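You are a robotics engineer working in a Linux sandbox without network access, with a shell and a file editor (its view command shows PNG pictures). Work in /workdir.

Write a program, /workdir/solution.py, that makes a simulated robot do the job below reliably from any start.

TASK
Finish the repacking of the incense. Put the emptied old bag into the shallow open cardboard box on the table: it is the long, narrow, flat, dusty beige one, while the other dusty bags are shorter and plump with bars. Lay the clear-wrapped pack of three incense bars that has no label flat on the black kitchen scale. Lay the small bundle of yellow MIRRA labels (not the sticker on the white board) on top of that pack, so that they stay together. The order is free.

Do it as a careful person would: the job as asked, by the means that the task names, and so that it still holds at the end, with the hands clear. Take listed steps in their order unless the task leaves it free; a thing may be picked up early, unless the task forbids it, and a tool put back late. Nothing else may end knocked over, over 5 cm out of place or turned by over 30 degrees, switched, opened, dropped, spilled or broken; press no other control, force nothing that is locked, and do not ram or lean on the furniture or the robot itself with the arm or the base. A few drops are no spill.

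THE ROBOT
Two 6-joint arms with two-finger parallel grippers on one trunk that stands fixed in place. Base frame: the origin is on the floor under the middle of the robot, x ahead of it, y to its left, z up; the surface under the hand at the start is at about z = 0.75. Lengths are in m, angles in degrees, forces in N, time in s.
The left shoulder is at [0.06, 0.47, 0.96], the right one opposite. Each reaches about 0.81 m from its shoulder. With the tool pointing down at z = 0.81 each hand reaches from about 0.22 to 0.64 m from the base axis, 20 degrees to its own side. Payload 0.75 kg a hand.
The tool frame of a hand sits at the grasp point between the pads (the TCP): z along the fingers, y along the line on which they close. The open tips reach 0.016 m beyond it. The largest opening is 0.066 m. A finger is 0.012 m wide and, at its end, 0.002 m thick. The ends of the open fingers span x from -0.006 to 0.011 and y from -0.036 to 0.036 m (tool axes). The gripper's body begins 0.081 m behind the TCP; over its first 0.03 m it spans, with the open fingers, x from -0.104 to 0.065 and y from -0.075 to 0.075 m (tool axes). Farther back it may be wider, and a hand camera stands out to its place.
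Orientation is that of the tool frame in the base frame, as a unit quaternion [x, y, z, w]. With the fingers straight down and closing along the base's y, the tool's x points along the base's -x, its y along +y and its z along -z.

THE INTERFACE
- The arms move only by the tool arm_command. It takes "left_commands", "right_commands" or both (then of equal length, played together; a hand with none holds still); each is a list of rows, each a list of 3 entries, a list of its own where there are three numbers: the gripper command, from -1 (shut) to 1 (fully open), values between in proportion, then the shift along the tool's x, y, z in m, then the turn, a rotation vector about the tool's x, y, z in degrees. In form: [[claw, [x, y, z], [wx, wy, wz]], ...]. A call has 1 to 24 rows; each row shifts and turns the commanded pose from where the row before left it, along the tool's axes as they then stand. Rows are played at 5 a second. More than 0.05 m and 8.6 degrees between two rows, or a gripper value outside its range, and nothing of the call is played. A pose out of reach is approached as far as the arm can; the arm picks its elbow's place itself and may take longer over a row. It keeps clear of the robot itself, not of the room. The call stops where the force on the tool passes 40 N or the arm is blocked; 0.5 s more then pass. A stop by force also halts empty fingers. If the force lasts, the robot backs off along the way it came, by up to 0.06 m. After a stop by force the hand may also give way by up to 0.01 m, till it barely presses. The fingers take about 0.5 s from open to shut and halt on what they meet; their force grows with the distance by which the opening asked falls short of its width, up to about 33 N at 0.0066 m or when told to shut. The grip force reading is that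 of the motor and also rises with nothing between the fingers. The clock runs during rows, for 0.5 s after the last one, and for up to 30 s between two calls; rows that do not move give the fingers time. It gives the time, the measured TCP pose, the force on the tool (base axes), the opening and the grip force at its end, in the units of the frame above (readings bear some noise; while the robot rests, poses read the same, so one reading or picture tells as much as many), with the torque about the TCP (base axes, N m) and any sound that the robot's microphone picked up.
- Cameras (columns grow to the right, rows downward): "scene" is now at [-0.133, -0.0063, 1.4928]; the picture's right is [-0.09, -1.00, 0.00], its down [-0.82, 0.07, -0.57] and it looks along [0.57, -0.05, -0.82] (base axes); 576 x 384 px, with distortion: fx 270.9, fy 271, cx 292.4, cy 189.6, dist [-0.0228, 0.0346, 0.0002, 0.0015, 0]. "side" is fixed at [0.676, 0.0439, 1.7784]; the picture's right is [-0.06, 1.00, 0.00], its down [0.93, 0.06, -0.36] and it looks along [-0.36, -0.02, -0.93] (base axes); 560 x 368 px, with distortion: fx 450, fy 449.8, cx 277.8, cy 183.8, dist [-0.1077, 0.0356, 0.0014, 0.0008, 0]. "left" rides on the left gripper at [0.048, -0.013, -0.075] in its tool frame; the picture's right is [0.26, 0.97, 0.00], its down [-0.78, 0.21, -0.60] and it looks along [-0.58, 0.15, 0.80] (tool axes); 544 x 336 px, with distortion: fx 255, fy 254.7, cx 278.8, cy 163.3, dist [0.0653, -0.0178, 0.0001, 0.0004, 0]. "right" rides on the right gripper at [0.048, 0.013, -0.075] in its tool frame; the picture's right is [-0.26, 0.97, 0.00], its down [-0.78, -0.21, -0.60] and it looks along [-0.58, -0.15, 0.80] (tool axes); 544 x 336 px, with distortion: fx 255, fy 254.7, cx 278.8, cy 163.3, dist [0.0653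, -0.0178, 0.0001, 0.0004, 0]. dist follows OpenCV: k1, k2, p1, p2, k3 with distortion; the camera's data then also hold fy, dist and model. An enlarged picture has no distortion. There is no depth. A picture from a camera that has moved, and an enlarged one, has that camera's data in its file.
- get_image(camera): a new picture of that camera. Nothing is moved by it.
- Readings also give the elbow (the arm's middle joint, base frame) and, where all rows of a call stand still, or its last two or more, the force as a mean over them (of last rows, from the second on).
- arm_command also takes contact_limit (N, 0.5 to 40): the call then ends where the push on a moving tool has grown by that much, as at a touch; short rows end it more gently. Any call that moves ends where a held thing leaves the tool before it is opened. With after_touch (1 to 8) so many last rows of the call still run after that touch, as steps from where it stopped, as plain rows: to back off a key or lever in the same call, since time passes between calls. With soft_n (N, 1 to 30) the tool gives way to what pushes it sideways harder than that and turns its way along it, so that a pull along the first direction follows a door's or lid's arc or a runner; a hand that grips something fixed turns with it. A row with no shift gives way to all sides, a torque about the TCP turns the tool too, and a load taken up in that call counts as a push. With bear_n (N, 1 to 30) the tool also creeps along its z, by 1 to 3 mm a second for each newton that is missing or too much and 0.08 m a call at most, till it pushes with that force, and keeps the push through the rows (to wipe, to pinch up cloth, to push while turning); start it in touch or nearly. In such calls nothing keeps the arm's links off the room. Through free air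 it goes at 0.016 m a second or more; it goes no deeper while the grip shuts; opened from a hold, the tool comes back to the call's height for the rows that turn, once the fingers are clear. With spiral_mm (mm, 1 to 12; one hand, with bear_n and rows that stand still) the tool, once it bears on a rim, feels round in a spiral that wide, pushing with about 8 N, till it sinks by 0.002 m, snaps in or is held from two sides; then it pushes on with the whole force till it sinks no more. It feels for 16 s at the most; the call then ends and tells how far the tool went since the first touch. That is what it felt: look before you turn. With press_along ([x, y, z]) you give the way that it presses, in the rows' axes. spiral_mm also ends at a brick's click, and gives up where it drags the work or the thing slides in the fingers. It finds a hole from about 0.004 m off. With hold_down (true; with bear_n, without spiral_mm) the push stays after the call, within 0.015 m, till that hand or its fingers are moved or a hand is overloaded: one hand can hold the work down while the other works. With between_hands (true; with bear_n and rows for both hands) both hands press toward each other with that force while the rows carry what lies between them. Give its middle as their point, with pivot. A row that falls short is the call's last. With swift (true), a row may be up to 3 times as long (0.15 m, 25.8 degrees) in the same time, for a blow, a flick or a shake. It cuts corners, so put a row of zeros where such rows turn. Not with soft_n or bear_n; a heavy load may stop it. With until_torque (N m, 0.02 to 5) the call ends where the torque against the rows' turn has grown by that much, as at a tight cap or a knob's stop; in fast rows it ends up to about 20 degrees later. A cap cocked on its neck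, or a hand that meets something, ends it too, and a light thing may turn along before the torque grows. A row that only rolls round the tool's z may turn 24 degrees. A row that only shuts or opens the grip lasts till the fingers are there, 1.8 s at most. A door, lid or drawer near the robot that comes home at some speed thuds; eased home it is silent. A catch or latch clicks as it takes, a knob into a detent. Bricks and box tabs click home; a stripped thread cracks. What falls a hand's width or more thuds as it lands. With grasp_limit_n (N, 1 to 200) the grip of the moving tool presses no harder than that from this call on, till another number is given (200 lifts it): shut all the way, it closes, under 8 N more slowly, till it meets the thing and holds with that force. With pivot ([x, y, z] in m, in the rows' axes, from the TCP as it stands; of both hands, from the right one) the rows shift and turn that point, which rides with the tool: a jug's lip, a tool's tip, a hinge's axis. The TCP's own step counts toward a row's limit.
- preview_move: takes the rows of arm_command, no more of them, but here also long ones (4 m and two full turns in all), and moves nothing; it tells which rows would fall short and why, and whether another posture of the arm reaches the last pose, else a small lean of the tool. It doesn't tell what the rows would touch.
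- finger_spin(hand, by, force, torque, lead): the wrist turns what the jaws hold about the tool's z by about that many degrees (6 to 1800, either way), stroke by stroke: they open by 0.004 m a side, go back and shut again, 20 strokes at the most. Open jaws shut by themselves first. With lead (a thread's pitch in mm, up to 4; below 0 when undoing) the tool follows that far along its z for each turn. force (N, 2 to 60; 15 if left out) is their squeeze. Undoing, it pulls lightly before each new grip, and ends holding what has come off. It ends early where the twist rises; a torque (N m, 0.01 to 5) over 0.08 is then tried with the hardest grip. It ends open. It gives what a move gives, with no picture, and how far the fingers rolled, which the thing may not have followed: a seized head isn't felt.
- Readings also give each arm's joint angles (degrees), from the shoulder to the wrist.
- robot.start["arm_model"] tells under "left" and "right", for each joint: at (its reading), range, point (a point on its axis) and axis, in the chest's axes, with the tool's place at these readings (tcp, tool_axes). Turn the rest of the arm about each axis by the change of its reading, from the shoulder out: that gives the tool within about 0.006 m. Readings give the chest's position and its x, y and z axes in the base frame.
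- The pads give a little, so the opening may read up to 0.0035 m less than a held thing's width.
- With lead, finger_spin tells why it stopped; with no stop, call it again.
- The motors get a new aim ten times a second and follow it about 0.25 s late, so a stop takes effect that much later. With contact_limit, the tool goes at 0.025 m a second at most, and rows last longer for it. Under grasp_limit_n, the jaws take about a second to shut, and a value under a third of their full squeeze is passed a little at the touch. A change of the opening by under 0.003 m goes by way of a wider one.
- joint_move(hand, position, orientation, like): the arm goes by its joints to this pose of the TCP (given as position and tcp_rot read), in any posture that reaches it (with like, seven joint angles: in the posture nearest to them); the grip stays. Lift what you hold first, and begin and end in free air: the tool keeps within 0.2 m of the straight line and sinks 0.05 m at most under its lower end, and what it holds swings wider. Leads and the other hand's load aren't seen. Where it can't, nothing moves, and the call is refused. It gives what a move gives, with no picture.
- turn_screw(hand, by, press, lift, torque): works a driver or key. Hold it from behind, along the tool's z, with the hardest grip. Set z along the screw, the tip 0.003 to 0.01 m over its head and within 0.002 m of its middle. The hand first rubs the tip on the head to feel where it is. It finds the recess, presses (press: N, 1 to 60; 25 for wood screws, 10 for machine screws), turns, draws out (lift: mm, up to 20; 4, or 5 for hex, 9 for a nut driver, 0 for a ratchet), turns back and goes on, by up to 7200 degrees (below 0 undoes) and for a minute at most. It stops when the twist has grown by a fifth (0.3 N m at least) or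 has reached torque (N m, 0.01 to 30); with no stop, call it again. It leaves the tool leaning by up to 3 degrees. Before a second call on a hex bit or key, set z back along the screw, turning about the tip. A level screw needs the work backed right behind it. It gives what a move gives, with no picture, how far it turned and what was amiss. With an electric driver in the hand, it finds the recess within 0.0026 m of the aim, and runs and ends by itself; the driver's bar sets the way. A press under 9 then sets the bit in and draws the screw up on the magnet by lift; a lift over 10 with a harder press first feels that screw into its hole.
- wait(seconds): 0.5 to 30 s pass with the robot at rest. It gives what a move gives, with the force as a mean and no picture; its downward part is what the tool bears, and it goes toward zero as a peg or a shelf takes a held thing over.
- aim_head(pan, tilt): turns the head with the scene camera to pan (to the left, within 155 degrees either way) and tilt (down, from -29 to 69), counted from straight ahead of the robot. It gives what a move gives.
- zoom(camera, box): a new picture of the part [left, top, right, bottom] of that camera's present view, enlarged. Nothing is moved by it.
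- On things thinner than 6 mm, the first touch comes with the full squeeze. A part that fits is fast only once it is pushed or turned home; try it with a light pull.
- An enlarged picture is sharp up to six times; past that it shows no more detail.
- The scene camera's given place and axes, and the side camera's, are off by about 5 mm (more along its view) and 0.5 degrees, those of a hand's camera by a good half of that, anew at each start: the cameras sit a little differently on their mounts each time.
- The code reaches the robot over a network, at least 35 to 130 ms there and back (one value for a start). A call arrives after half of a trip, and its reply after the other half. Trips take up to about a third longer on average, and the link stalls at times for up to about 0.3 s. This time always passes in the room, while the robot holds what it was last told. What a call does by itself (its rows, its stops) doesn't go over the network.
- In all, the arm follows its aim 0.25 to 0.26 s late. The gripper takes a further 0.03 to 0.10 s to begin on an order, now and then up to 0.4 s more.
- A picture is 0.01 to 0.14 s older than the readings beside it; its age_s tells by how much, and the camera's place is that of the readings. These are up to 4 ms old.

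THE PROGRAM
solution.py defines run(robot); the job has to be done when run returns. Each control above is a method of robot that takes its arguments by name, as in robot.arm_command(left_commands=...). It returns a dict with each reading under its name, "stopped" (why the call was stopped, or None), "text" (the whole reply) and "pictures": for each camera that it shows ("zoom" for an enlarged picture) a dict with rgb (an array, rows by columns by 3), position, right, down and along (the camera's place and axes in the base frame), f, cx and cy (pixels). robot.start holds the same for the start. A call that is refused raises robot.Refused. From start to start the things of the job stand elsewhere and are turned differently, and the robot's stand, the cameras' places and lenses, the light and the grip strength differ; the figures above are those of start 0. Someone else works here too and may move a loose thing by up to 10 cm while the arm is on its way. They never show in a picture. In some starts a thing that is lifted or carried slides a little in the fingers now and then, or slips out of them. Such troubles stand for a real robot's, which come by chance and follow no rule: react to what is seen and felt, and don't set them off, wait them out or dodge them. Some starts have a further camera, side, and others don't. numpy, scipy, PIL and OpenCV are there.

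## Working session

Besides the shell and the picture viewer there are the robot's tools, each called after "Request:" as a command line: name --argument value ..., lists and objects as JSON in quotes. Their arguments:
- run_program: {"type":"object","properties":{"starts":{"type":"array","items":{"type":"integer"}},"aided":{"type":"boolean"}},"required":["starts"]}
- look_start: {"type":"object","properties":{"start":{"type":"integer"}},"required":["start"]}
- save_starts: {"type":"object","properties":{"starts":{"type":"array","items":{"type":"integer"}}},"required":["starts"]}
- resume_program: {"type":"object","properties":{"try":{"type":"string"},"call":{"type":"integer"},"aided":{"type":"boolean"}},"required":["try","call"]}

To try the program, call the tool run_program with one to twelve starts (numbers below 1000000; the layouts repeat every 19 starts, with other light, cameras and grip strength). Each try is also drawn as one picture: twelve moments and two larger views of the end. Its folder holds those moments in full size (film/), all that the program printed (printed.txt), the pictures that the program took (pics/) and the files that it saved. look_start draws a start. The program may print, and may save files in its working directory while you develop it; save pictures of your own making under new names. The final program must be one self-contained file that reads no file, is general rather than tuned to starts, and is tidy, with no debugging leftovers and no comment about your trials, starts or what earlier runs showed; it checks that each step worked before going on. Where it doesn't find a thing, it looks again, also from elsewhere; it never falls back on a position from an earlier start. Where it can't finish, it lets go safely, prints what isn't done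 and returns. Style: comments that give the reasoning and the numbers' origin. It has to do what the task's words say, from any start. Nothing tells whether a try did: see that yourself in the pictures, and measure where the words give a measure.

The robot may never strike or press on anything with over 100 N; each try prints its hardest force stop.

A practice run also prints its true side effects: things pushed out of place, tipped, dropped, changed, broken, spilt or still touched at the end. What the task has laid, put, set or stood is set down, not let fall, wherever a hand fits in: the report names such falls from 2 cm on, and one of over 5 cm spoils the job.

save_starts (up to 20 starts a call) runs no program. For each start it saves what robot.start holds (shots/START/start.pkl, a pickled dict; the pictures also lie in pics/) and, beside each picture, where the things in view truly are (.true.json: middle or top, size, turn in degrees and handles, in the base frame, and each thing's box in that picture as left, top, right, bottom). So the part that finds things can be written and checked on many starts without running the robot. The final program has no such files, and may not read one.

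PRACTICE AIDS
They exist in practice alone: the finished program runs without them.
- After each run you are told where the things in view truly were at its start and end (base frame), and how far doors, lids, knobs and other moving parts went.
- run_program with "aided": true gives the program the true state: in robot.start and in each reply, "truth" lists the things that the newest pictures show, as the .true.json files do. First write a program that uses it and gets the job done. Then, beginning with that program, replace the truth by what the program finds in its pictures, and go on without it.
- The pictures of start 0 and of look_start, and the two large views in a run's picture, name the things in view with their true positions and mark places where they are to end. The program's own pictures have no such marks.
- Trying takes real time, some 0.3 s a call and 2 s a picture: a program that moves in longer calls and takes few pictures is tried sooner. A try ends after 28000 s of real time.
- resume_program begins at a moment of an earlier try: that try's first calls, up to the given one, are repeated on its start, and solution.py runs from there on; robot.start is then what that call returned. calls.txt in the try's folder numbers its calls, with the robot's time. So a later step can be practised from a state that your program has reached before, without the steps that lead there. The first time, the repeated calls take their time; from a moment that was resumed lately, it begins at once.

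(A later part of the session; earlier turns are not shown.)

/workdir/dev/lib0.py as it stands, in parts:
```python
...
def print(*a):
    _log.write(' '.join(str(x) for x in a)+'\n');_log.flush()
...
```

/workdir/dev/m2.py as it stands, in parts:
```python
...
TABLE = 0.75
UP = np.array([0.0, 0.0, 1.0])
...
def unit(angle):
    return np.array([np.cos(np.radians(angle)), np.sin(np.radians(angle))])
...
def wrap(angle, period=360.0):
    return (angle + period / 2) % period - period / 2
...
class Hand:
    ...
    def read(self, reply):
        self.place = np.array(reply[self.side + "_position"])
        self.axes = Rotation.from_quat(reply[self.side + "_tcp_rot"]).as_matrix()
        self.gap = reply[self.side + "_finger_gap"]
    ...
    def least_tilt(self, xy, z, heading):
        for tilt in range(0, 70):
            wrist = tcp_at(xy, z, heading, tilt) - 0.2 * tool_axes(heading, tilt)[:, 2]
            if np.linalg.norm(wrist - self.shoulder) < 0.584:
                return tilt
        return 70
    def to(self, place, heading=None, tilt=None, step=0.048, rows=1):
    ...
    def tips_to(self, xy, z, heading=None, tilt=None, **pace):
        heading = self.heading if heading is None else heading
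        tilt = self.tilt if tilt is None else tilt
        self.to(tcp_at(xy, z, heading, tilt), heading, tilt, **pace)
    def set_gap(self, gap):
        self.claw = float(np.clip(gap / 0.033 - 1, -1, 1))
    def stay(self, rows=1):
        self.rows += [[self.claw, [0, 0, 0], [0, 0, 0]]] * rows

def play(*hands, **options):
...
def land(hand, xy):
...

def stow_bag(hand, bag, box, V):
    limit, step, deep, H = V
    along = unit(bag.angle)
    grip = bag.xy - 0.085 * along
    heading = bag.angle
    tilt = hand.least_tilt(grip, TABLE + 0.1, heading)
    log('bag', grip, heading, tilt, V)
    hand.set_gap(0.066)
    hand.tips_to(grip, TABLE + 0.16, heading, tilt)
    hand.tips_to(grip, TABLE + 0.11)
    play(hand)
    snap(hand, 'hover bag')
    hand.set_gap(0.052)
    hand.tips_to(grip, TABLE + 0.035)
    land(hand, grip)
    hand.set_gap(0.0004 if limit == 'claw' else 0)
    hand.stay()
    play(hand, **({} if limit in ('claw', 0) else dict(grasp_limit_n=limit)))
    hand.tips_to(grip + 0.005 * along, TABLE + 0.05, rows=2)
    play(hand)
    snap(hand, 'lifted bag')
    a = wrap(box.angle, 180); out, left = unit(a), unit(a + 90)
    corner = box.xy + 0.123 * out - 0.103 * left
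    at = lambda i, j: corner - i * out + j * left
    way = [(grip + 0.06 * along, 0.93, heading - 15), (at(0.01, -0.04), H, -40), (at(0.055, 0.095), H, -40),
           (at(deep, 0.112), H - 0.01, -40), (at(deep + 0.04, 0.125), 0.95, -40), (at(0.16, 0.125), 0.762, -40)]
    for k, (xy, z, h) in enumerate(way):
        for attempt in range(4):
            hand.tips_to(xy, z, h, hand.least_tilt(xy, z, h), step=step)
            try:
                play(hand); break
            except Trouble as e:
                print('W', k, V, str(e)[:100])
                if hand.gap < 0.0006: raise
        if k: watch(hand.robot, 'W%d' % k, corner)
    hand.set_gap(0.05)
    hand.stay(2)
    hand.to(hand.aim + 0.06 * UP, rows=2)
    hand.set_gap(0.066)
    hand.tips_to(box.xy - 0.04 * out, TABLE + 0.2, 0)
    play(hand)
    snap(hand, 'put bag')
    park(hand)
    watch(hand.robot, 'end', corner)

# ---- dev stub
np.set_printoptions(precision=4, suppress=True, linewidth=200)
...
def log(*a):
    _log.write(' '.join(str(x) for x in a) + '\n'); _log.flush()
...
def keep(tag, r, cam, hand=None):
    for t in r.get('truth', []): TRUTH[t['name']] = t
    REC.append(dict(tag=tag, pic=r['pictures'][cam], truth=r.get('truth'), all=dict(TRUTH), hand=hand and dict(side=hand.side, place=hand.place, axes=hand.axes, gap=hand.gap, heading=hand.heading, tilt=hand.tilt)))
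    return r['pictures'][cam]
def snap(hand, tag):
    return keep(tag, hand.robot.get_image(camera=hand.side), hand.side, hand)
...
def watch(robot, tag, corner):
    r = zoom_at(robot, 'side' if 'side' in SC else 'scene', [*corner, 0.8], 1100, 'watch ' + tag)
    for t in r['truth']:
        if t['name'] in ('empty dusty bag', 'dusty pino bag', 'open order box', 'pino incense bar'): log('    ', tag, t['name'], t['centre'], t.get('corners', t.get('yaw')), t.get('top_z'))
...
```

```bash
cd /workdir; cat dev/lib0.py | sed -n 1,86p | cut -c1-220; for r in 005_start0 006_start1 007_start5; do echo "#### $r"; sed -n '/^def run/,$p' runs/$r/solution.py | cut -c1-220; done
```

```text
import numpy as np, time, json, pickle
from scipy.spatial.transform import Rotation as Ro
np.set_printoptions(precision=4,suppress=True,linewidth=200)
def rot(heading,tilt=0.):
    h=np.radians(heading);a=np.radians(tilt)
    y=np.array([-np.sin(h),np.cos(h),0]);z=np.array([np.sin(a)*np.cos(h),np.sin(a)*np.sin(h),-np.cos(a)])
    return np.c_[np.cross(y,z),y,z]
class Arm:
    def __init__(s,robot,h):
        s.robot=robot;s.h=h;s.take(robot.start);s.cp=s.p.copy();s.cR=s.R.copy();s.grip=min(1,s.gap/0.033-1)
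        if s.gap<0.055 and robot.start[h+'_grasp_force']>3: s.grip=-1
    def take(s,r):
        s.r=r;s.p=np.array(r[s.h+'_position']);s.R=Ro.from_quat(r[s.h+'_tcp_rot']).as_matrix();s.gap=r[s.h+'_finger_gap'];s.F=np.array(r[s.h+'_contact_force'])
    def rows(s,p,R,step=0.04,turn=7,n=None):
        rv=Ro.from_matrix(s.cR.T@R).as_rotvec(degrees=True)
        if n is None:n=int(max(1,np.ceil(np.linalg.norm(p-s.cp)/step),np.ceil(np.linalg.norm(rv)/turn)))
        out=[];d=(p-s.cp)/n;dR=Ro.from_rotvec(rv/n,degrees=True).as_matrix()
        for i in range(n):
            out.append([float(s.grip),(s.cR.T@d).tolist(),(rv/n).tolist()]);s.cp=s.cp+d;s.cR=s.cR@dR
        return out
    def send(s,rows,tag='',**kw):
        for i in range(0,len(rows),24):
            r=s.robot.arm_command(**{s.h+'_commands':rows[i:i+24]},**kw);s.take(r)
            if r['stopped']:break
        print(f"{tag:10s} t={r['time']} p={s.p} err={(s.p-s.cp)*1000} rerr={Ro.from_matrix(s.R@s.cR.T).as_rotvec(degrees=True).round(1)} F={s.F} gap={s.gap} gf={r[s.h+'_grasp_force']} stop={(r["stopped"] or "")[:60]}")
        return r
    def go(s,p,R=None,step=0.04,turn=7,n=None,tag='go',**kw):
        return s.send(s.rows(np.array(p,float),s.cR if R is None else R,step,turn,n),tag,**kw)
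    def jaw(s,g,n=1,**kw):
        s.grip=g;return s.send([[float(g),[0,0,0],[0,0,0]]]*n,'jaw',**kw)
    def sync(s): s.cp=s.p.copy()
def T(r,name):
    for t in r['truth']:
        if t['name']==name:return t
def proj(pic,P):
    d=np.array(P)-pic['position'];z=d@pic['along']
    return np.array([pic['cx']+pic['f']*(d@pic['right'])/z,pic['cy']+pic['f']*(d@pic['down'])/z])
def zoom_at(robot,cam,pic,P,k):
    u,v=proj(pic,P);H,W=pic['rgb'].shape[:2];w=W/k/2;h=H/k/2
    u=np.clip(u,w,W-w);v=np.clip(v,h,H-h)
    return robot.zoom(camera=cam,box=[int(u-w),int(v-h),int(u+w),int(v+h)])
def rep(r,names=('empty dusty bag','label slip','dusty pino bag','open order box')):
    for n in names:
        t=T(r,n)
        if t:print('    ',n,t['centre'],t.get('corners','') if 'bag' in n else t.get('lies_open',t.get('yaw')),t.get('top_z'))
def touch(A,z=0.74,lim=4):
    r=A.go([A.cp[0],A.cp[1],z],step=0.004,contact_limit=lim,tag='touch')
    if r['stopped']:A.cp[2]=A.p[2]
    return r
SH={'left':np.array([0.06,0.47,0.96]),'right':np.array([0.06,-0.47,0.96])}
def need_tilt(h,tip,heading,reach=0.585):
    for a in range(0,60):
        R=rot(heading,a)
        if np.linalg.norm(np.array(tip)-0.216*R[:,2]-SH[h])<reach:return a
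    return 60
def both(robot,L,Rr,pl,Rl,pr,RR,n):
    r=robot.arm_command(left_commands=L.rows(np.array(pl),Rl,n=n),right_commands=Rr.rows(np.array(pr),RR,n=n));L.take(r);Rr.take(r)
def survey(robot):
    robot.aim_head(pan=0,tilt=50)
    sc=robot.get_image(camera='scene')['pictures']['scene'];f=sc['f']
    rs=[zoom_at(robot,'scene',sc,[0.47,0.03,0.75],480/f)]
    for x in (0.37,0.62):
        for y in (0.3,0.0,-0.3):
            rs.append(zoom_at(robot,'scene',sc,[x,y,0.75],1250/f))
    tr={}
    for r in rs:
        for t in r['truth']:tr.setdefault(t['name'],t)
    json.dump(tr,open('truth.json','w'))
    return sc,{'truth':list(tr.values())}
_log=open('log.txt','w')
def print(*a):
    _log.write(' '.join(str(x) for x in a)+'\n');_log.flush()
def tcp_for(tip,R):
    """TCP such that lowest edge of the fingertips is at tip"""
    p=np.array(tip,float)-0.016*R[:,2]-0.0025*R[:,0];p[2]+=0.0085*abs(R[2,0]);return p
def land(A,p,extra=0.008):
    rows=A.rows(p+[0,0,0.012],A.cR,step=0.04)+A.rows(p-[0,0,0.008+extra],A.cR,n=3)
    r=A.send(rows,'land');print('   nominal z',p[2].round(4),'got',A.p[2]);return r
def rad(h,p):
    d=np.array(p)-SH[h];return np.degrees(np.arctan2(d[1],d[0]))
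def pinch(A,p,g=-1,**kw):
    rows=A.rows(p+[0,0,0.012],A.cR,step=0.05)+A.rows(p-[0,0,0.013],A.cR,n=2)+A.rows(A.cp,A.cR,n=1)+A.rows(p+[0,0,0.004],A.cR,n=1)
    A.send(rows,'land');print('   nominal z',p[2].round(4),'got',A.p[2])
    A.jaw(g,1,**kw)
def ang(d):return np.degrees(np.arctan2(d[1],d[0]))
def Rz(a):return Ro.from_rotvec([0,0,a],degrees=True).as_matrix()
#### 005_start0
def run(robot):
    L=Arm(robot,'left');Rr=Arm(robot,'right')
    Rr.go([0.28,-0.4,1.1],rot(0))
    robot.aim_head(pan=10,tilt=50)
    sc=robot.get_image(camera='scene')['pictures']['scene'];sd=robot.start['pictures']['side']
    b=T(robot.start,'empty dusty bag');c=np.array(b['centre']);box=np.array(T(robot.start,'order box')['top'])
    g=c+[-0.10,-0.008,0]
    hd=4
    L.grip=0.75
    L.go([g[0],g[1],0.88],rot(hd,0))
    L.go([g[0],g[1],0.785],step=0.02)
    touch(L)
    robot.get_image(camera='left')
    L.jaw(-1,3)
    r=zoom_at(robot,'scene',sc,c+[0.05,0,0],3.5);rep(r)
    L.go(L.cp+[0,0,0.022])
    for i in range(4):
        L.go(L.cp+[-0.025,0.0,0.0],step=0.008)
        r=zoom_at(robot,'side',sd,c+[0.05,0,0],2.5);rep(r)
        r=zoom_at(robot,'scene',sc,c+[0.15,0,0],6);rep(r,['dusty pino bag'])
    for i in range(3):
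        L.go(L.cp+[0,0,0.05],step=0.015)
        r=zoom_at(robot,'scene',sc,c+[0,0,0.08],3);rep(r)
#### 006_start1
def run(robot):
    L=Arm(robot,'left');Rr=Arm(robot,'right')
    both(robot,L,Rr,[0.30,0.45,1.08],rot(0),[0.30,-0.45,1.08],rot(0),9)
    sc,tr=survey(robot);sd=robot.start['pictures']['side']
    lab=T(tr,'bundle of mirra labels')['centre']
    V={0.474:1,0.502:2,0.52:3,0.513:4}[lab[0]]
    c=np.array(T(tr,'empty dusty bag')['centre']);c[2]=0.75
    hook=c+[0.116,0.009,0]
    def look(tag):
        print(tag)
        r=zoom_at(robot,'scene',sc,hook,5);rep(r,['empty dusty bag','dusty pino bag'])
        r=zoom_at(robot,'side',sd,hook,3.5);robot.get_image(camera='left')
    if V in(1,3):
        g=c+([0.065,0.003,0] if V==1 else [0.125,0.022,0]);hd=-10 if V==1 else -20
        a=need_tilt('left',g,hd);R=rot(hd,a);print(V,a)
        L.grip=0.7 if V==1 else 0.3
        tcp=g-0.016*R[:,2]
        L.go(tcp+[0,0,0.12],R,step=0.05,turn=8)
        L.go(tcp+[0,0,0.02],step=0.03);look('hover')
        touch(L,tcp[2]-0.03)
        L.jaw(-1,2);look('shut')
        L.go(L.cp+[0,0,0.025],n=1)
        L.go(L.cp+[0,0.035,0.0],n=3);look('side')
        L.go(L.cp+[0,0.02,0.04],n=3);look('up')
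    else:
        g=hook;hd=-25 if V==2 else -10
        a=need_tilt('left',g+[0,-0.03,0],hd);R=rot(hd,a);print(V,a)
        hv=np.array([np.cos(np.radians(hd)),np.sin(np.radians(hd)),0])
        R=Ro.from_rotvec(-hv*(6 if V==2 else 3),degrees=True).as_matrix()@R
        print('y axis',R[:,1])
        L.grip=-1
        tcp=g-0.016*R[:,2]
        L.go(tcp+[0,0,0.12],R,step=0.05,turn=8)
        L.go(tcp+[0,0,0.02],step=0.03);look('hover')
        touch(L,tcp[2]-0.03)
        L.go(L.cp-[0,0,0.010],n=1);look('pin')
        for k in range(2):
            rows=[]
            for i in range(3):
                L.grip+=0.3;rows+=L.rows(L.cp-R[:,1]*0.3*0.033/2,R,n=1)
            L.send(rows,'spread');look('spread')
        L.go(L.cp+[0,0,0.09],n=3)
        L.go([0.35,0.40,1.0],rot(-10,10),step=0.05);look('end')
#### 007_start5
def run(robot):
    L=Arm(robot,'left');Rr=Arm(robot,'right')
    both(robot,L,Rr,[0.30,0.45,1.08],rot(0),[0.30,-0.45,1.08],rot(0),9)
    sc,tr=survey(robot);sd=robot.start['pictures']['side']
    lab=T(tr,'bundle of mirra labels')['centre']
    V={(0.626,-0.117):'side',(0.561,-0.073):'fwd',(0.545,-0.071):'jerk',(0.46,0.035):'pinch2',(0.622,-0.085):'pinch2',(0.544,-0.059):'drag2',(0.457,-0.076):'push2',
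       (0.617,0.122):'spread',(0.59,-0.117):'jerkup',(0.584,-0.116):'spread',(0.638,-0.105):'drag2',(0.63,-0.118):'jerkside'}[tuple(lab[:2])]
    print(V)
    c=np.array(T(tr,'empty dusty bag')['centre']);c[2]=0.75
    hook=c+[0.116,0.009,0]
    def look(tag,h='left'):
        print(tag)
        r=zoom_at(robot,'scene',sc,hook-[0.05,0,0],3);rep(r,['empty dusty bag','dusty pino bag'])
        r=zoom_at(robot,'side',sd,hook,2.5);rep(r,['dusty pino bag','open order box']);robot.get_image(camera=h)
    def rad(h,p):
        d=np.array(p)-SH[h];return np.degrees(np.arctan2(d[1],d[0]))
    if V in('side','fwd','jerk','jerkup','jerkside'):
        g=c+([-0.10,-0.011,0] if V=='jerk' else [0.06,0.0,0]);hd=0
        a=need_tilt('left',g,hd);R=rot(hd,a);print(V,a)
        L.grip=0.48
        tcp=tcp_for(g,R)
        L.go(tcp+[0,-0.005,0.11],R,step=0.05,turn=8)
        land(L,tcp);robot.get_image(camera='left')
        L.cp;L.go(L.cp+[0,0,0.008],n=1)
        L.jaw(-1,2);look('shut')
        L.go(L.cp+[0,0,0.03],n=1)
        if V=='side':
            L.go(L.cp+[0,0.022,0.0],n=2);look('side')
            L.go(L.cp+[0,0.0,0.05],n=2);L.go(L.cp+[0,0.05,0.02],n=3);look('up')
        if V=='fwd':
            L.go(L.cp+[0.03,0.01,0.0],rot(hd,a+8),n=3);look('fwd')
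            L.go(L.cp+[0,0.05,0.0],n=3);look('side')
        if V=='jerk':
            L.go(L.cp+[0.03,0,0.0],n=2);look('slack')
            L.go(L.cp+[-0.15,0,0.0],n=1,swift=True);look('jerk')
        if V=='jerkup':
            L.go(L.cp+[0,0.02,0.145],n=1,swift=True);look('jerk')
        if V=='jerkside':
            L.go(L.cp+[-0.145,-0.01,0.02],n=1,swift=True);look('jerk')
    elif V=='spread':
        g=hook+[0.018,0.006,0];hd=0
        a=need_tilt('left',g+[0,-0.03,0],hd,0.592);R=rot(hd,a);print(V,a)
        R=Ro.from_rotvec([-5,0,0],degrees=True).as_matrix()@R
        L.grip=-1
        tcp=tcp_for(g,R)
        L.go(tcp+[0,0,0.11],R,step=0.05,turn=8)
        land(L,tcp,0.012);look('pin')
        for k in range(2):
            rows=[]
            for i in range(3):
                L.grip+=0.3;rows+=L.rows(L.cp-R[:,1]*0.3*0.033/2,R,n=1)
            L.send(rows,'spread');look('spread')
        L.go(L.cp+[0,0,0.11],n=3)
        L.go([0.35,0.40,1.0],rot(-10,10),step=0.05);look('end')
    else:
        gl=c+([0.135,-0.028,0.013] if V!='push2' else [0.08,-0.036,0.0]);gr=c+[-0.115,-0.009,0]
        hl=rad('left',gl);hr=rad('right',gr)
        al=need_tilt('left',gl+([0.045,0,0] if V=='push2' else 0),hl,0.592);ar=need_tilt('right',gr,hr);print(hl,al,hr,ar)
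        Rl=rot(hl,al);RR=rot(hr,ar);pl=tcp_for(gl,Rl);pr=tcp_for(gr,RR)
        L.grip=-1;Rr.grip=0.2 if V=='pinch2' else -1
        both(robot,L,Rr,pl+[0,0,0.11],Rl,pr+[0,0,0.11],RR,14);look('hover','right')
        land(L,pl,0.008 if V!='push2' else 0.002);land(Rr,pr,0.01);look('pinned');robot.get_image(camera='right')
        if V=='push2':
            L.go(L.cp+[0.058,0.006,0.008],n=5);look('pushed')
            L.go(L.cp+[-0.02,0,0.12],n=3)
            Rr.go(Rr.cp+[-0.04,0,0],n=3);look('pull','right')
        else:
            if V=='pinch2':
                Rr.jaw(-1,2);Rr.go(Rr.cp+[0,0,0.04],n=1);look('pinched','right')
            Rr.go(Rr.cp+[-0.04,-0.005,0],n=4);look('pull','right')
            Rr.go(Rr.cp+[-0.04,-0.005,0],n=4);look('pull','right')
            L.go(L.cp+[0,0,0.12],n=3)
            Rr.go(Rr.cp+[-0.03,0,0],n=3);look('pull','right')
```

```bash
cd /workdir; for n in a100 a101 b102 b106; do echo == $n; sed -n '/^bag/,$p' data/$n.log | tail -n +6 | grep -E "^l t=|pino bag|incense bar" | sed 's/err=.*//' | cut -c1-200; done
```

```text
== a100
l t=34.4 p=[0.4194 0.0627 0.7903] 
l t=37.1 p=[0.5832 0.0912 0.9964] 
     W1 pino incense bar [0.655, 0.07, 0.792] -111.0 None
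     W1 pino incense bar [0.651, 0.056, 0.785] -109.0 None
     W1 dusty pino bag [0.663, 0.061, 0.785] [[0.762, 0.069, 0.756], [0.58, 0.088, 0.827], [0.57, 0.054, 0.811], [0.753, 0.024, 0.75]] 0.839
l t=38.8 p=[0.4728 0.1812 1.0069] 
     W2 pino incense bar [0.597, 0.097, 0.795] -124.0 None
     W2 dusty pino bag [0.6, 0.09, 0.793] [[0.699, 0.083, 0.764], [0.521, 0.125, 0.836], [0.508, 0.099, 0.821], [0.684, 0.044, 0.757]] 0.853
     W2 pino incense bar [0.59, 0.085, 0.79] -124.0 None
l t=39.9 p=[0.4527 0.1961 0.9511] 
     W3 pino incense bar [0.586, 0.092, 0.777] -110.0 None
     W3 dusty pino bag [0.59, 0.085, 0.774] [[0.692, 0.085, 0.761], [0.502, 0.113, 0.8], [0.494, 0.091, 0.776], [0.683, 0.042, 0.759]] 0.817
     W3 pino incense bar [0.581, 0.08, 0.769] -110.0 None
l t=42.0 p=[0.3919 0.2423 0.7865] 
     W5 pino incense bar [0.567, 0.105, 0.774] -112.0 None
     W5 pino incense bar [0.561, 0.093, 0.766] -112.0 None
     W5 dusty pino bag [0.57, 0.097, 0.771] [[0.672, 0.091, 0.761], [0.485, 0.132, 0.794], [0.475, 0.112, 0.77], [0.661, 0.05, 0.76]] 0.811
l t=45.4 p=[0.3946 0.2417 0.9507] 
     end pino incense bar [0.566, 0.107, 0.767] -106.0 None
     end dusty pino bag [0.569, 0.099, 0.765] [[0.67, 0.096, 0.768], [0.484, 0.133, 0.779], [0.474, 0.111, 0.757], [0.661, 0.052, 0.755]] 0.796
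     end pino incense bar [0.56, 0.094, 0.76] -106.0 None
l t=47.4 p=[0.3048 0.4495 1.0747] 
== a101
l t=41.8 p=[0.421  0.0625 0.7948] 
l t=44.5 p=[0.5799 0.0922 1.0328] 
     W1 pino incense bar [0.664, 0.066, 0.8] -124.0 None
     W1 pino incense bar [0.653, 0.054, 0.796] -124.0 None
     W1 dusty pino bag [0.666, 0.059, 0.797] [[0.761, 0.064, 0.756], [0.584, 0.08, 0.842], [0.576, 0.055, 0.834], [0.75, 0.024, 0.757]] 0.864
l t=46.3 p=[0.4692 0.182  1.042 ] 
     W2 dusty pino bag [0.602, 0.115, 0.808] [[0.691, 0.091, 0.762], [0.524, 0.157, 0.848], [0.516, 0.142, 0.846], [0.664, 0.06, 0.754]] 0.882
     W2 pino incense bar [0.589, 0.114, 0.802] -174.0 None
     W2 pino incense bar [0.612, 0.117, 0.804] -174.0 None
l t=47.7 p=[0.4515 0.198  0.9542] 
     W3 dusty pino bag [0.625, 0.13, 0.774] [[0.714, 0.078, 0.762], [0.56, 0.198, 0.789], [0.549, 0.182, 0.77], [0.681, 0.046, 0.757]] 0.813
     W3 pino incense bar [0.616, 0.129, 0.766] -150.0 None
     W3 pino incense bar [0.64, 0.126, 0.774] -141.0 None
l t=49.8 p=[0.3933 0.2449 0.7872] 
     W5 pino incense bar [0.594, 0.14, 0.762] -130.0 None
     W5 dusty pino bag [0.603, 0.143, 0.768] [[0.695, 0.099, 0.769], [0.532, 0.203, 0.784], [0.522, 0.19, 0.758], [0.67, 0.066, 0.761]] 0.802
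     W5 pino incense bar [0.618, 0.139, 0.767] -130.0 None
l t=53.1 p=[0.3955 0.2433 0.9537] 
     end pino incense bar [0.597, 0.146, 0.756] -127.0 None
     end dusty pino bag [0.607, 0.151, 0.759] [[0.703, 0.113, 0.761], [0.544, 0.22, 0.774], [0.522, 0.19, 0.754], [0.675, 0.073, 0.755]] 0.782
     end pino incense bar [0.622, 0.148, 0.757] -127.0 None
l t=55.0 p=[0.3042 0.4477 1.0778] 
== b102
l t=11.3 p=[0.4212 0.0624 0.7968] 
l t=13.1 p=[0.4764 0.0627 0.9306] 
l t=14.6 p=[0.5299 0.0879 1.0867] 
     W1 dusty pino bag [0.579, 0.076, 0.825] [[0.652, 0.082, 0.753], [0.508, 0.086, 0.892], [0.509, 0.072, 0.893], [0.633, 0.048, 0.75]] 0.919
     W1 pino incense bar [0.566, 0.075, 0.823] -130.0 None
     W1 pino incense bar [0.586, 0.08, 0.823] -148.0 None
l t=16.1 p=[0.4911 0.2152 1.0946] 
     W2 dusty pino bag [0.558, 0.127, 0.836] [[0.62, 0.123, 0.753], [0.514, 0.162, 0.916], [0.493, 0.139, 0.91], [0.607, 0.084, 0.758]] 0.929
     W2 pino incense bar [0.546, 0.122, 0.837] -122.0 None
     W2 pino incense bar [0.565, 0.13, 0.826] -140.0 None
l t=17.1 p=[0.4436 0.2326 1.0871] 
     W3 dusty pino bag [0.554, 0.199, 0.832] [[0.626, 0.191, 0.759], [0.615, 0.23, 0.754], [0.494, 0.205, 0.906], [0.487, 0.174, 0.897]] 0.921
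     W3 pino incense bar [0.548, 0.189, 0.832] -86.0 None
     W3 pino incense bar [0.562, 0.207, 0.822] -107.0 None
l t=18.5 p=[0.3984 0.2453 0.9604] 
     W4 dusty pino bag [0.601, 0.208, 0.798] [[0.693, 0.227, 0.758], [0.675, 0.262, 0.753], [0.515, 0.193, 0.845], [0.53, 0.157, 0.836]] 0.856
     W4 pino incense bar [0.598, 0.195, 0.797] -74.0 None
     W4 pino incense bar [0.608, 0.216, 0.795] -73.0 None
l t=20.4 p=[0.386  0.2435 0.7854] 
     W5 dusty pino bag [0.601, 0.207, 0.797] [[0.693, 0.229, 0.758], [0.675, 0.263, 0.753], [0.513, 0.188, 0.836], [0.537, 0.154, 0.833]] 0.845
     W5 pino incense bar [0.599, 0.194, 0.797] -72.0 None
     W5 pino incense bar [0.61, 0.215, 0.794] -72.0 None
l t=23.2 p=[0.3795 0.228  0.9553] 
l t=25.0 p=[0.3003 0.4487 1.0756] 
== b106
l t=11.2 p=[0.4206 0.0631 0.7953] 
l t=14.0 p=[0.4751 0.0624 0.9276] 
l t=16.9 p=[0.5298 0.0875 1.0667] 
     W1 dusty pino bag [0.605, 0.059, 0.817] [[0.686, 0.065, 0.754], [0.526, 0.071, 0.869], [0.526, 0.057, 0.871], [0.677, 0.027, 0.752]] 0.903
     W1 pino incense bar [0.607, 0.064, 0.818] -152.0 None
     W1 pino incense bar [0.593, 0.056, 0.814] -152.0 None
l t=19.6 p=[0.4906 0.2136 1.0722] 
     W2 dusty pino bag [0.553, 0.108, 0.824] [[0.637, 0.078, 0.771], [0.487, 0.152, 0.873], [0.478, 0.138, 0.874], [0.615, 0.059, 0.759]] 0.905
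     W2 pino incense bar [0.552, 0.102, 0.81] -170.0 None
     W2 pino incense bar [0.582, 0.098, 0.808] 178.0 None
l t=20.9 p=[0.4569 0.2317 1.0655] 
     W3 dusty pino bag [0.541, 0.111, 0.827] [[0.626, 0.083, 0.777], [0.486, 0.158, 0.889], [0.463, 0.138, 0.876], [0.607, 0.065, 0.765]] 0.906
     W3 pino incense bar [0.541, 0.104, 0.812] -160.0 None
     W3 pino incense bar [0.579, 0.097, 0.805] 176.0 None
l t=23.2 p=[0.4131 0.2448 0.9586] 
     W4 dusty pino bag [0.504, 0.094, 0.785] [[0.605, 0.095, 0.771], [0.423, 0.12, 0.828], [0.411, 0.096, 0.798], [0.595, 0.058, 0.759]] 0.835
     W4 pino incense bar [0.518, 0.086, 0.775] -114.0 None
     W4 pino incense bar [0.559, 0.094, 0.776] -114.0 None
l t=26.5 p=[0.3868 0.2404 0.7844] 
     W5 dusty pino bag [0.5, 0.094, 0.771] [[0.599, 0.102, 0.76], [0.406, 0.109, 0.781], [0.407, 0.099, 0.778], [0.595, 0.062, 0.76]] 0.817
     W5 pino incense bar [0.515, 0.086, 0.765] -99.0 None
     W5 pino incense bar [0.556, 0.097, 0.764] -99.0 None
l t=30.3 p=[0.3789 0.2266 0.9535] 
l t=32.2 p=[0.3032 0.4477 1.0732] 
```

View /workdir/dev/sheet.png

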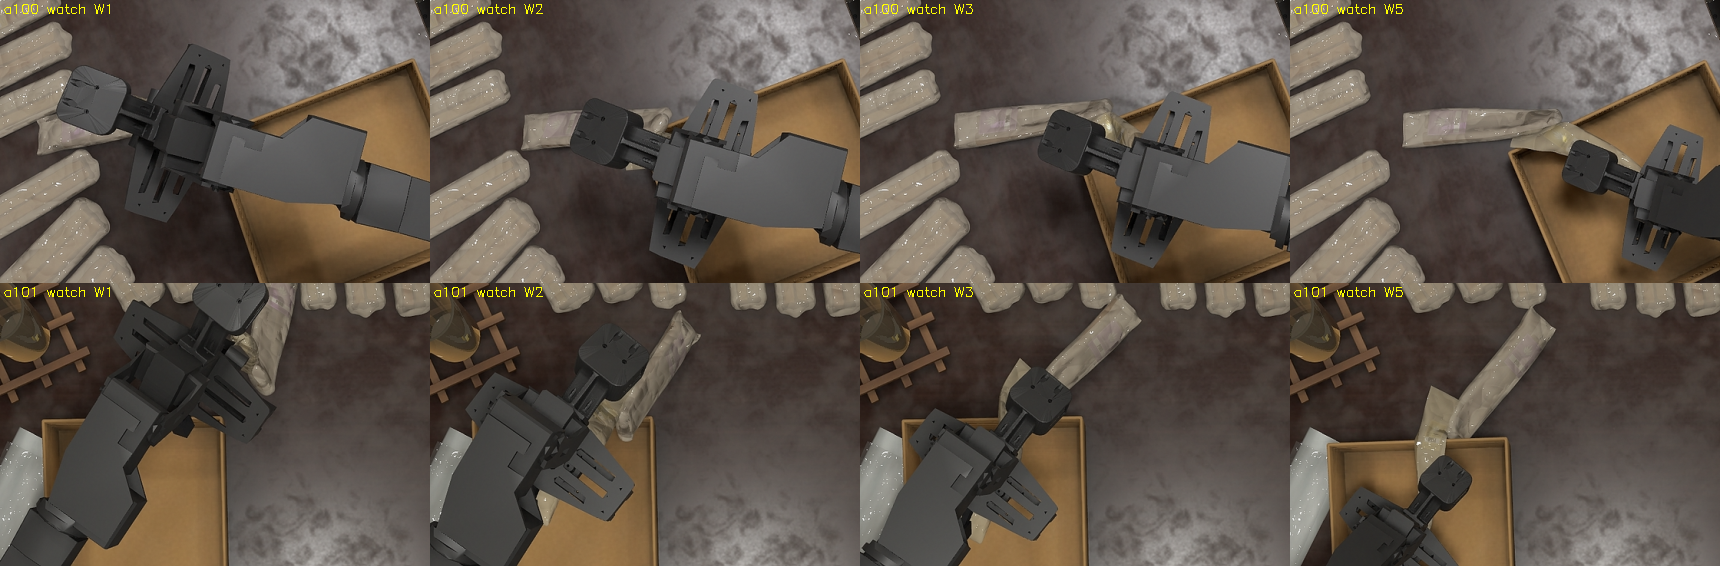

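```bash
cd /workdir; python - <<'E'
s=open('dev/m2.py').read()
a=s.index('def stow_bag'); b=s.index('# ---- dev stub')
new='''def stow_bag(hand, bag, box, V):
    limit, step, off, H, J = V
    along = unit(bag.angle)
    grip = bag.xy + off * along
    heading = bag.angle
    tilt = hand.least_tilt(grip, TABLE + 0.06, heading)
    log('bag', grip, heading, tilt, V)
    hand.set_gap(0.052)
    hand.tips_to(grip, TABLE + 0.16, heading, hand.least_tilt(grip, TABLE + 0.16, heading))
    hand.tips_to(grip, TABLE + 0.04, heading, tilt)
    play(hand)
    land(hand, grip)
    hand.set_gap(limit if limit < 1 else 0)
    hand.stay()
    play(hand, **({} if limit < 1 else dict(grasp_limit_n=limit)))
    snap(hand, 'shut bag')
    a = wrap(box.angle, 180); out, left = unit(a), unit(a + 90)
    corner = box.xy + 0.123 * out - 0.103 * left
    at = lambda i, j: corner - i * out + j * left
    way = [(grip + 0.015 * along, 0.84, heading), (at(0.03, -0.04), H, -10), (at(0.045, J), H, -40),
           (at(0.08, J - 0.015), H - 0.01, -40), (at(0.10, J - 0.005), 0.785, -40)]
    for k, (xy, z, h) in enumerate(way):
        for attempt in range(4):
            hand.tips_to(xy, z, h, hand.least_tilt(xy, z, h), step=step)
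            try:
                play(hand); break
            except Trouble as e:
                print('W', k, V, str(e)[:90])
                if hand.gap < 0.0006: raise
        if k: watch(hand.robot, 'W%d' % k, corner)
    hand.set_gap(0.04)
    hand.stay(2)
    hand.to(hand.aim + 0.10 * UP, rows=3)
    hand.set_gap(0.066)
    hand.to(np.array([0.30, 0.45, 1.08]), 0.0, 0.0)
    play(hand)
    watch(hand.robot, 'end', corner)

'''
s=s[:a]+new+s[b:]
import re
s=re.sub(r"    V = \[.*\n","    V = [((0, 0, 0.004, 10)[k % 4]), (0.012, 0.025)[k // 4 % 2], (0.028, 0.04)[k % 2], (0.93, 0.94, 0.92)[k % 3], (0.165, 0.145)[k // 6]]; print(V)\n",s)
open('dev/m3.py','w').write(s); open('solution.py','w').write(s)
E
sed -n '/^def job/,$p' solution.py; python dev/fake.py 2>&1 | tail -15
cat > dev/keep.sh <<'E'
#!/bin/bash
# keep.sh RUN PREFIX
for d in /workdir/runs/$1_start*; do n=${d##*start}; cp $d/rec.pkl /workdir/data/$2$n.pkl 2>/dev/null; cp $d/log.txt /workdir/data/$2$n.log 2>/dev/null; done
E
chmod +x dev/keep.sh
```

```text
def job(robot):
    keys = [.1161,.1394,.136,.1481,.0988,.1429,.0925,.2292,.1016,.112,.1881,.1187,.0587,.0912,.2092,.0798,.1353,.1015,.0851,.0848]
    k = int(np.argmin(abs(np.array(keys) - robot.start['left_position'][1])))
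    V = [((0, 0, 0.004, 10)[k % 4]), (0.012, 0.025)[k // 4 % 2], (0.028, 0.04)[k % 2], (0.93, 0.94, 0.92)[k % 3], (0.165, 0.145)[k // 6]]; print(V)
    for t in robot.start['truth']: TRUTH[t['name']] = t
    left, right = Hand(robot, 'left'), Hand(robot, 'right')
    park(left, right)
    robot.aim_head(pan=0, tilt=50)
    SC['scene'] = keep('scene', robot.get_image(camera='scene'), 'scene')
    if 'side' in robot.start['pictures']: SC['side'] = robot.start['pictures']['side']
    box = true_spot('open order box')
    cs = np.array(TRUTH['empty dusty bag']['corners'])[:, :2]; o = np.argsort(cs[:, 0]); n, f = cs[o[:2]].mean(0), cs[o[2:]].mean(0)
    bag = Spot((n + f) / 2, bearing(f - n))
    stow_bag(left, bag, box, V)
    survey(robot, 'final')
104 19.300000000000004
[0, 0.025, 0.04, 0.92, 0.165]
105 18.900000000000002
[0.004, 0.025, 0.028, 0.93, 0.145]
106 19.1
[10, 0.025, 0.04, 0.94, 0.145]
107 19.1
[0, 0.012, 0.028, 0.92, 0.145]
108 23.700000000000003
[0, 0.012, 0.04, 0.93, 0.145]
109 24.1
[0.004, 0.012, 0.028, 0.94, 0.145]
110 24.3
[10, 0.012, 0.04, 0.92, 0.145]
111 23.900000000000002
```

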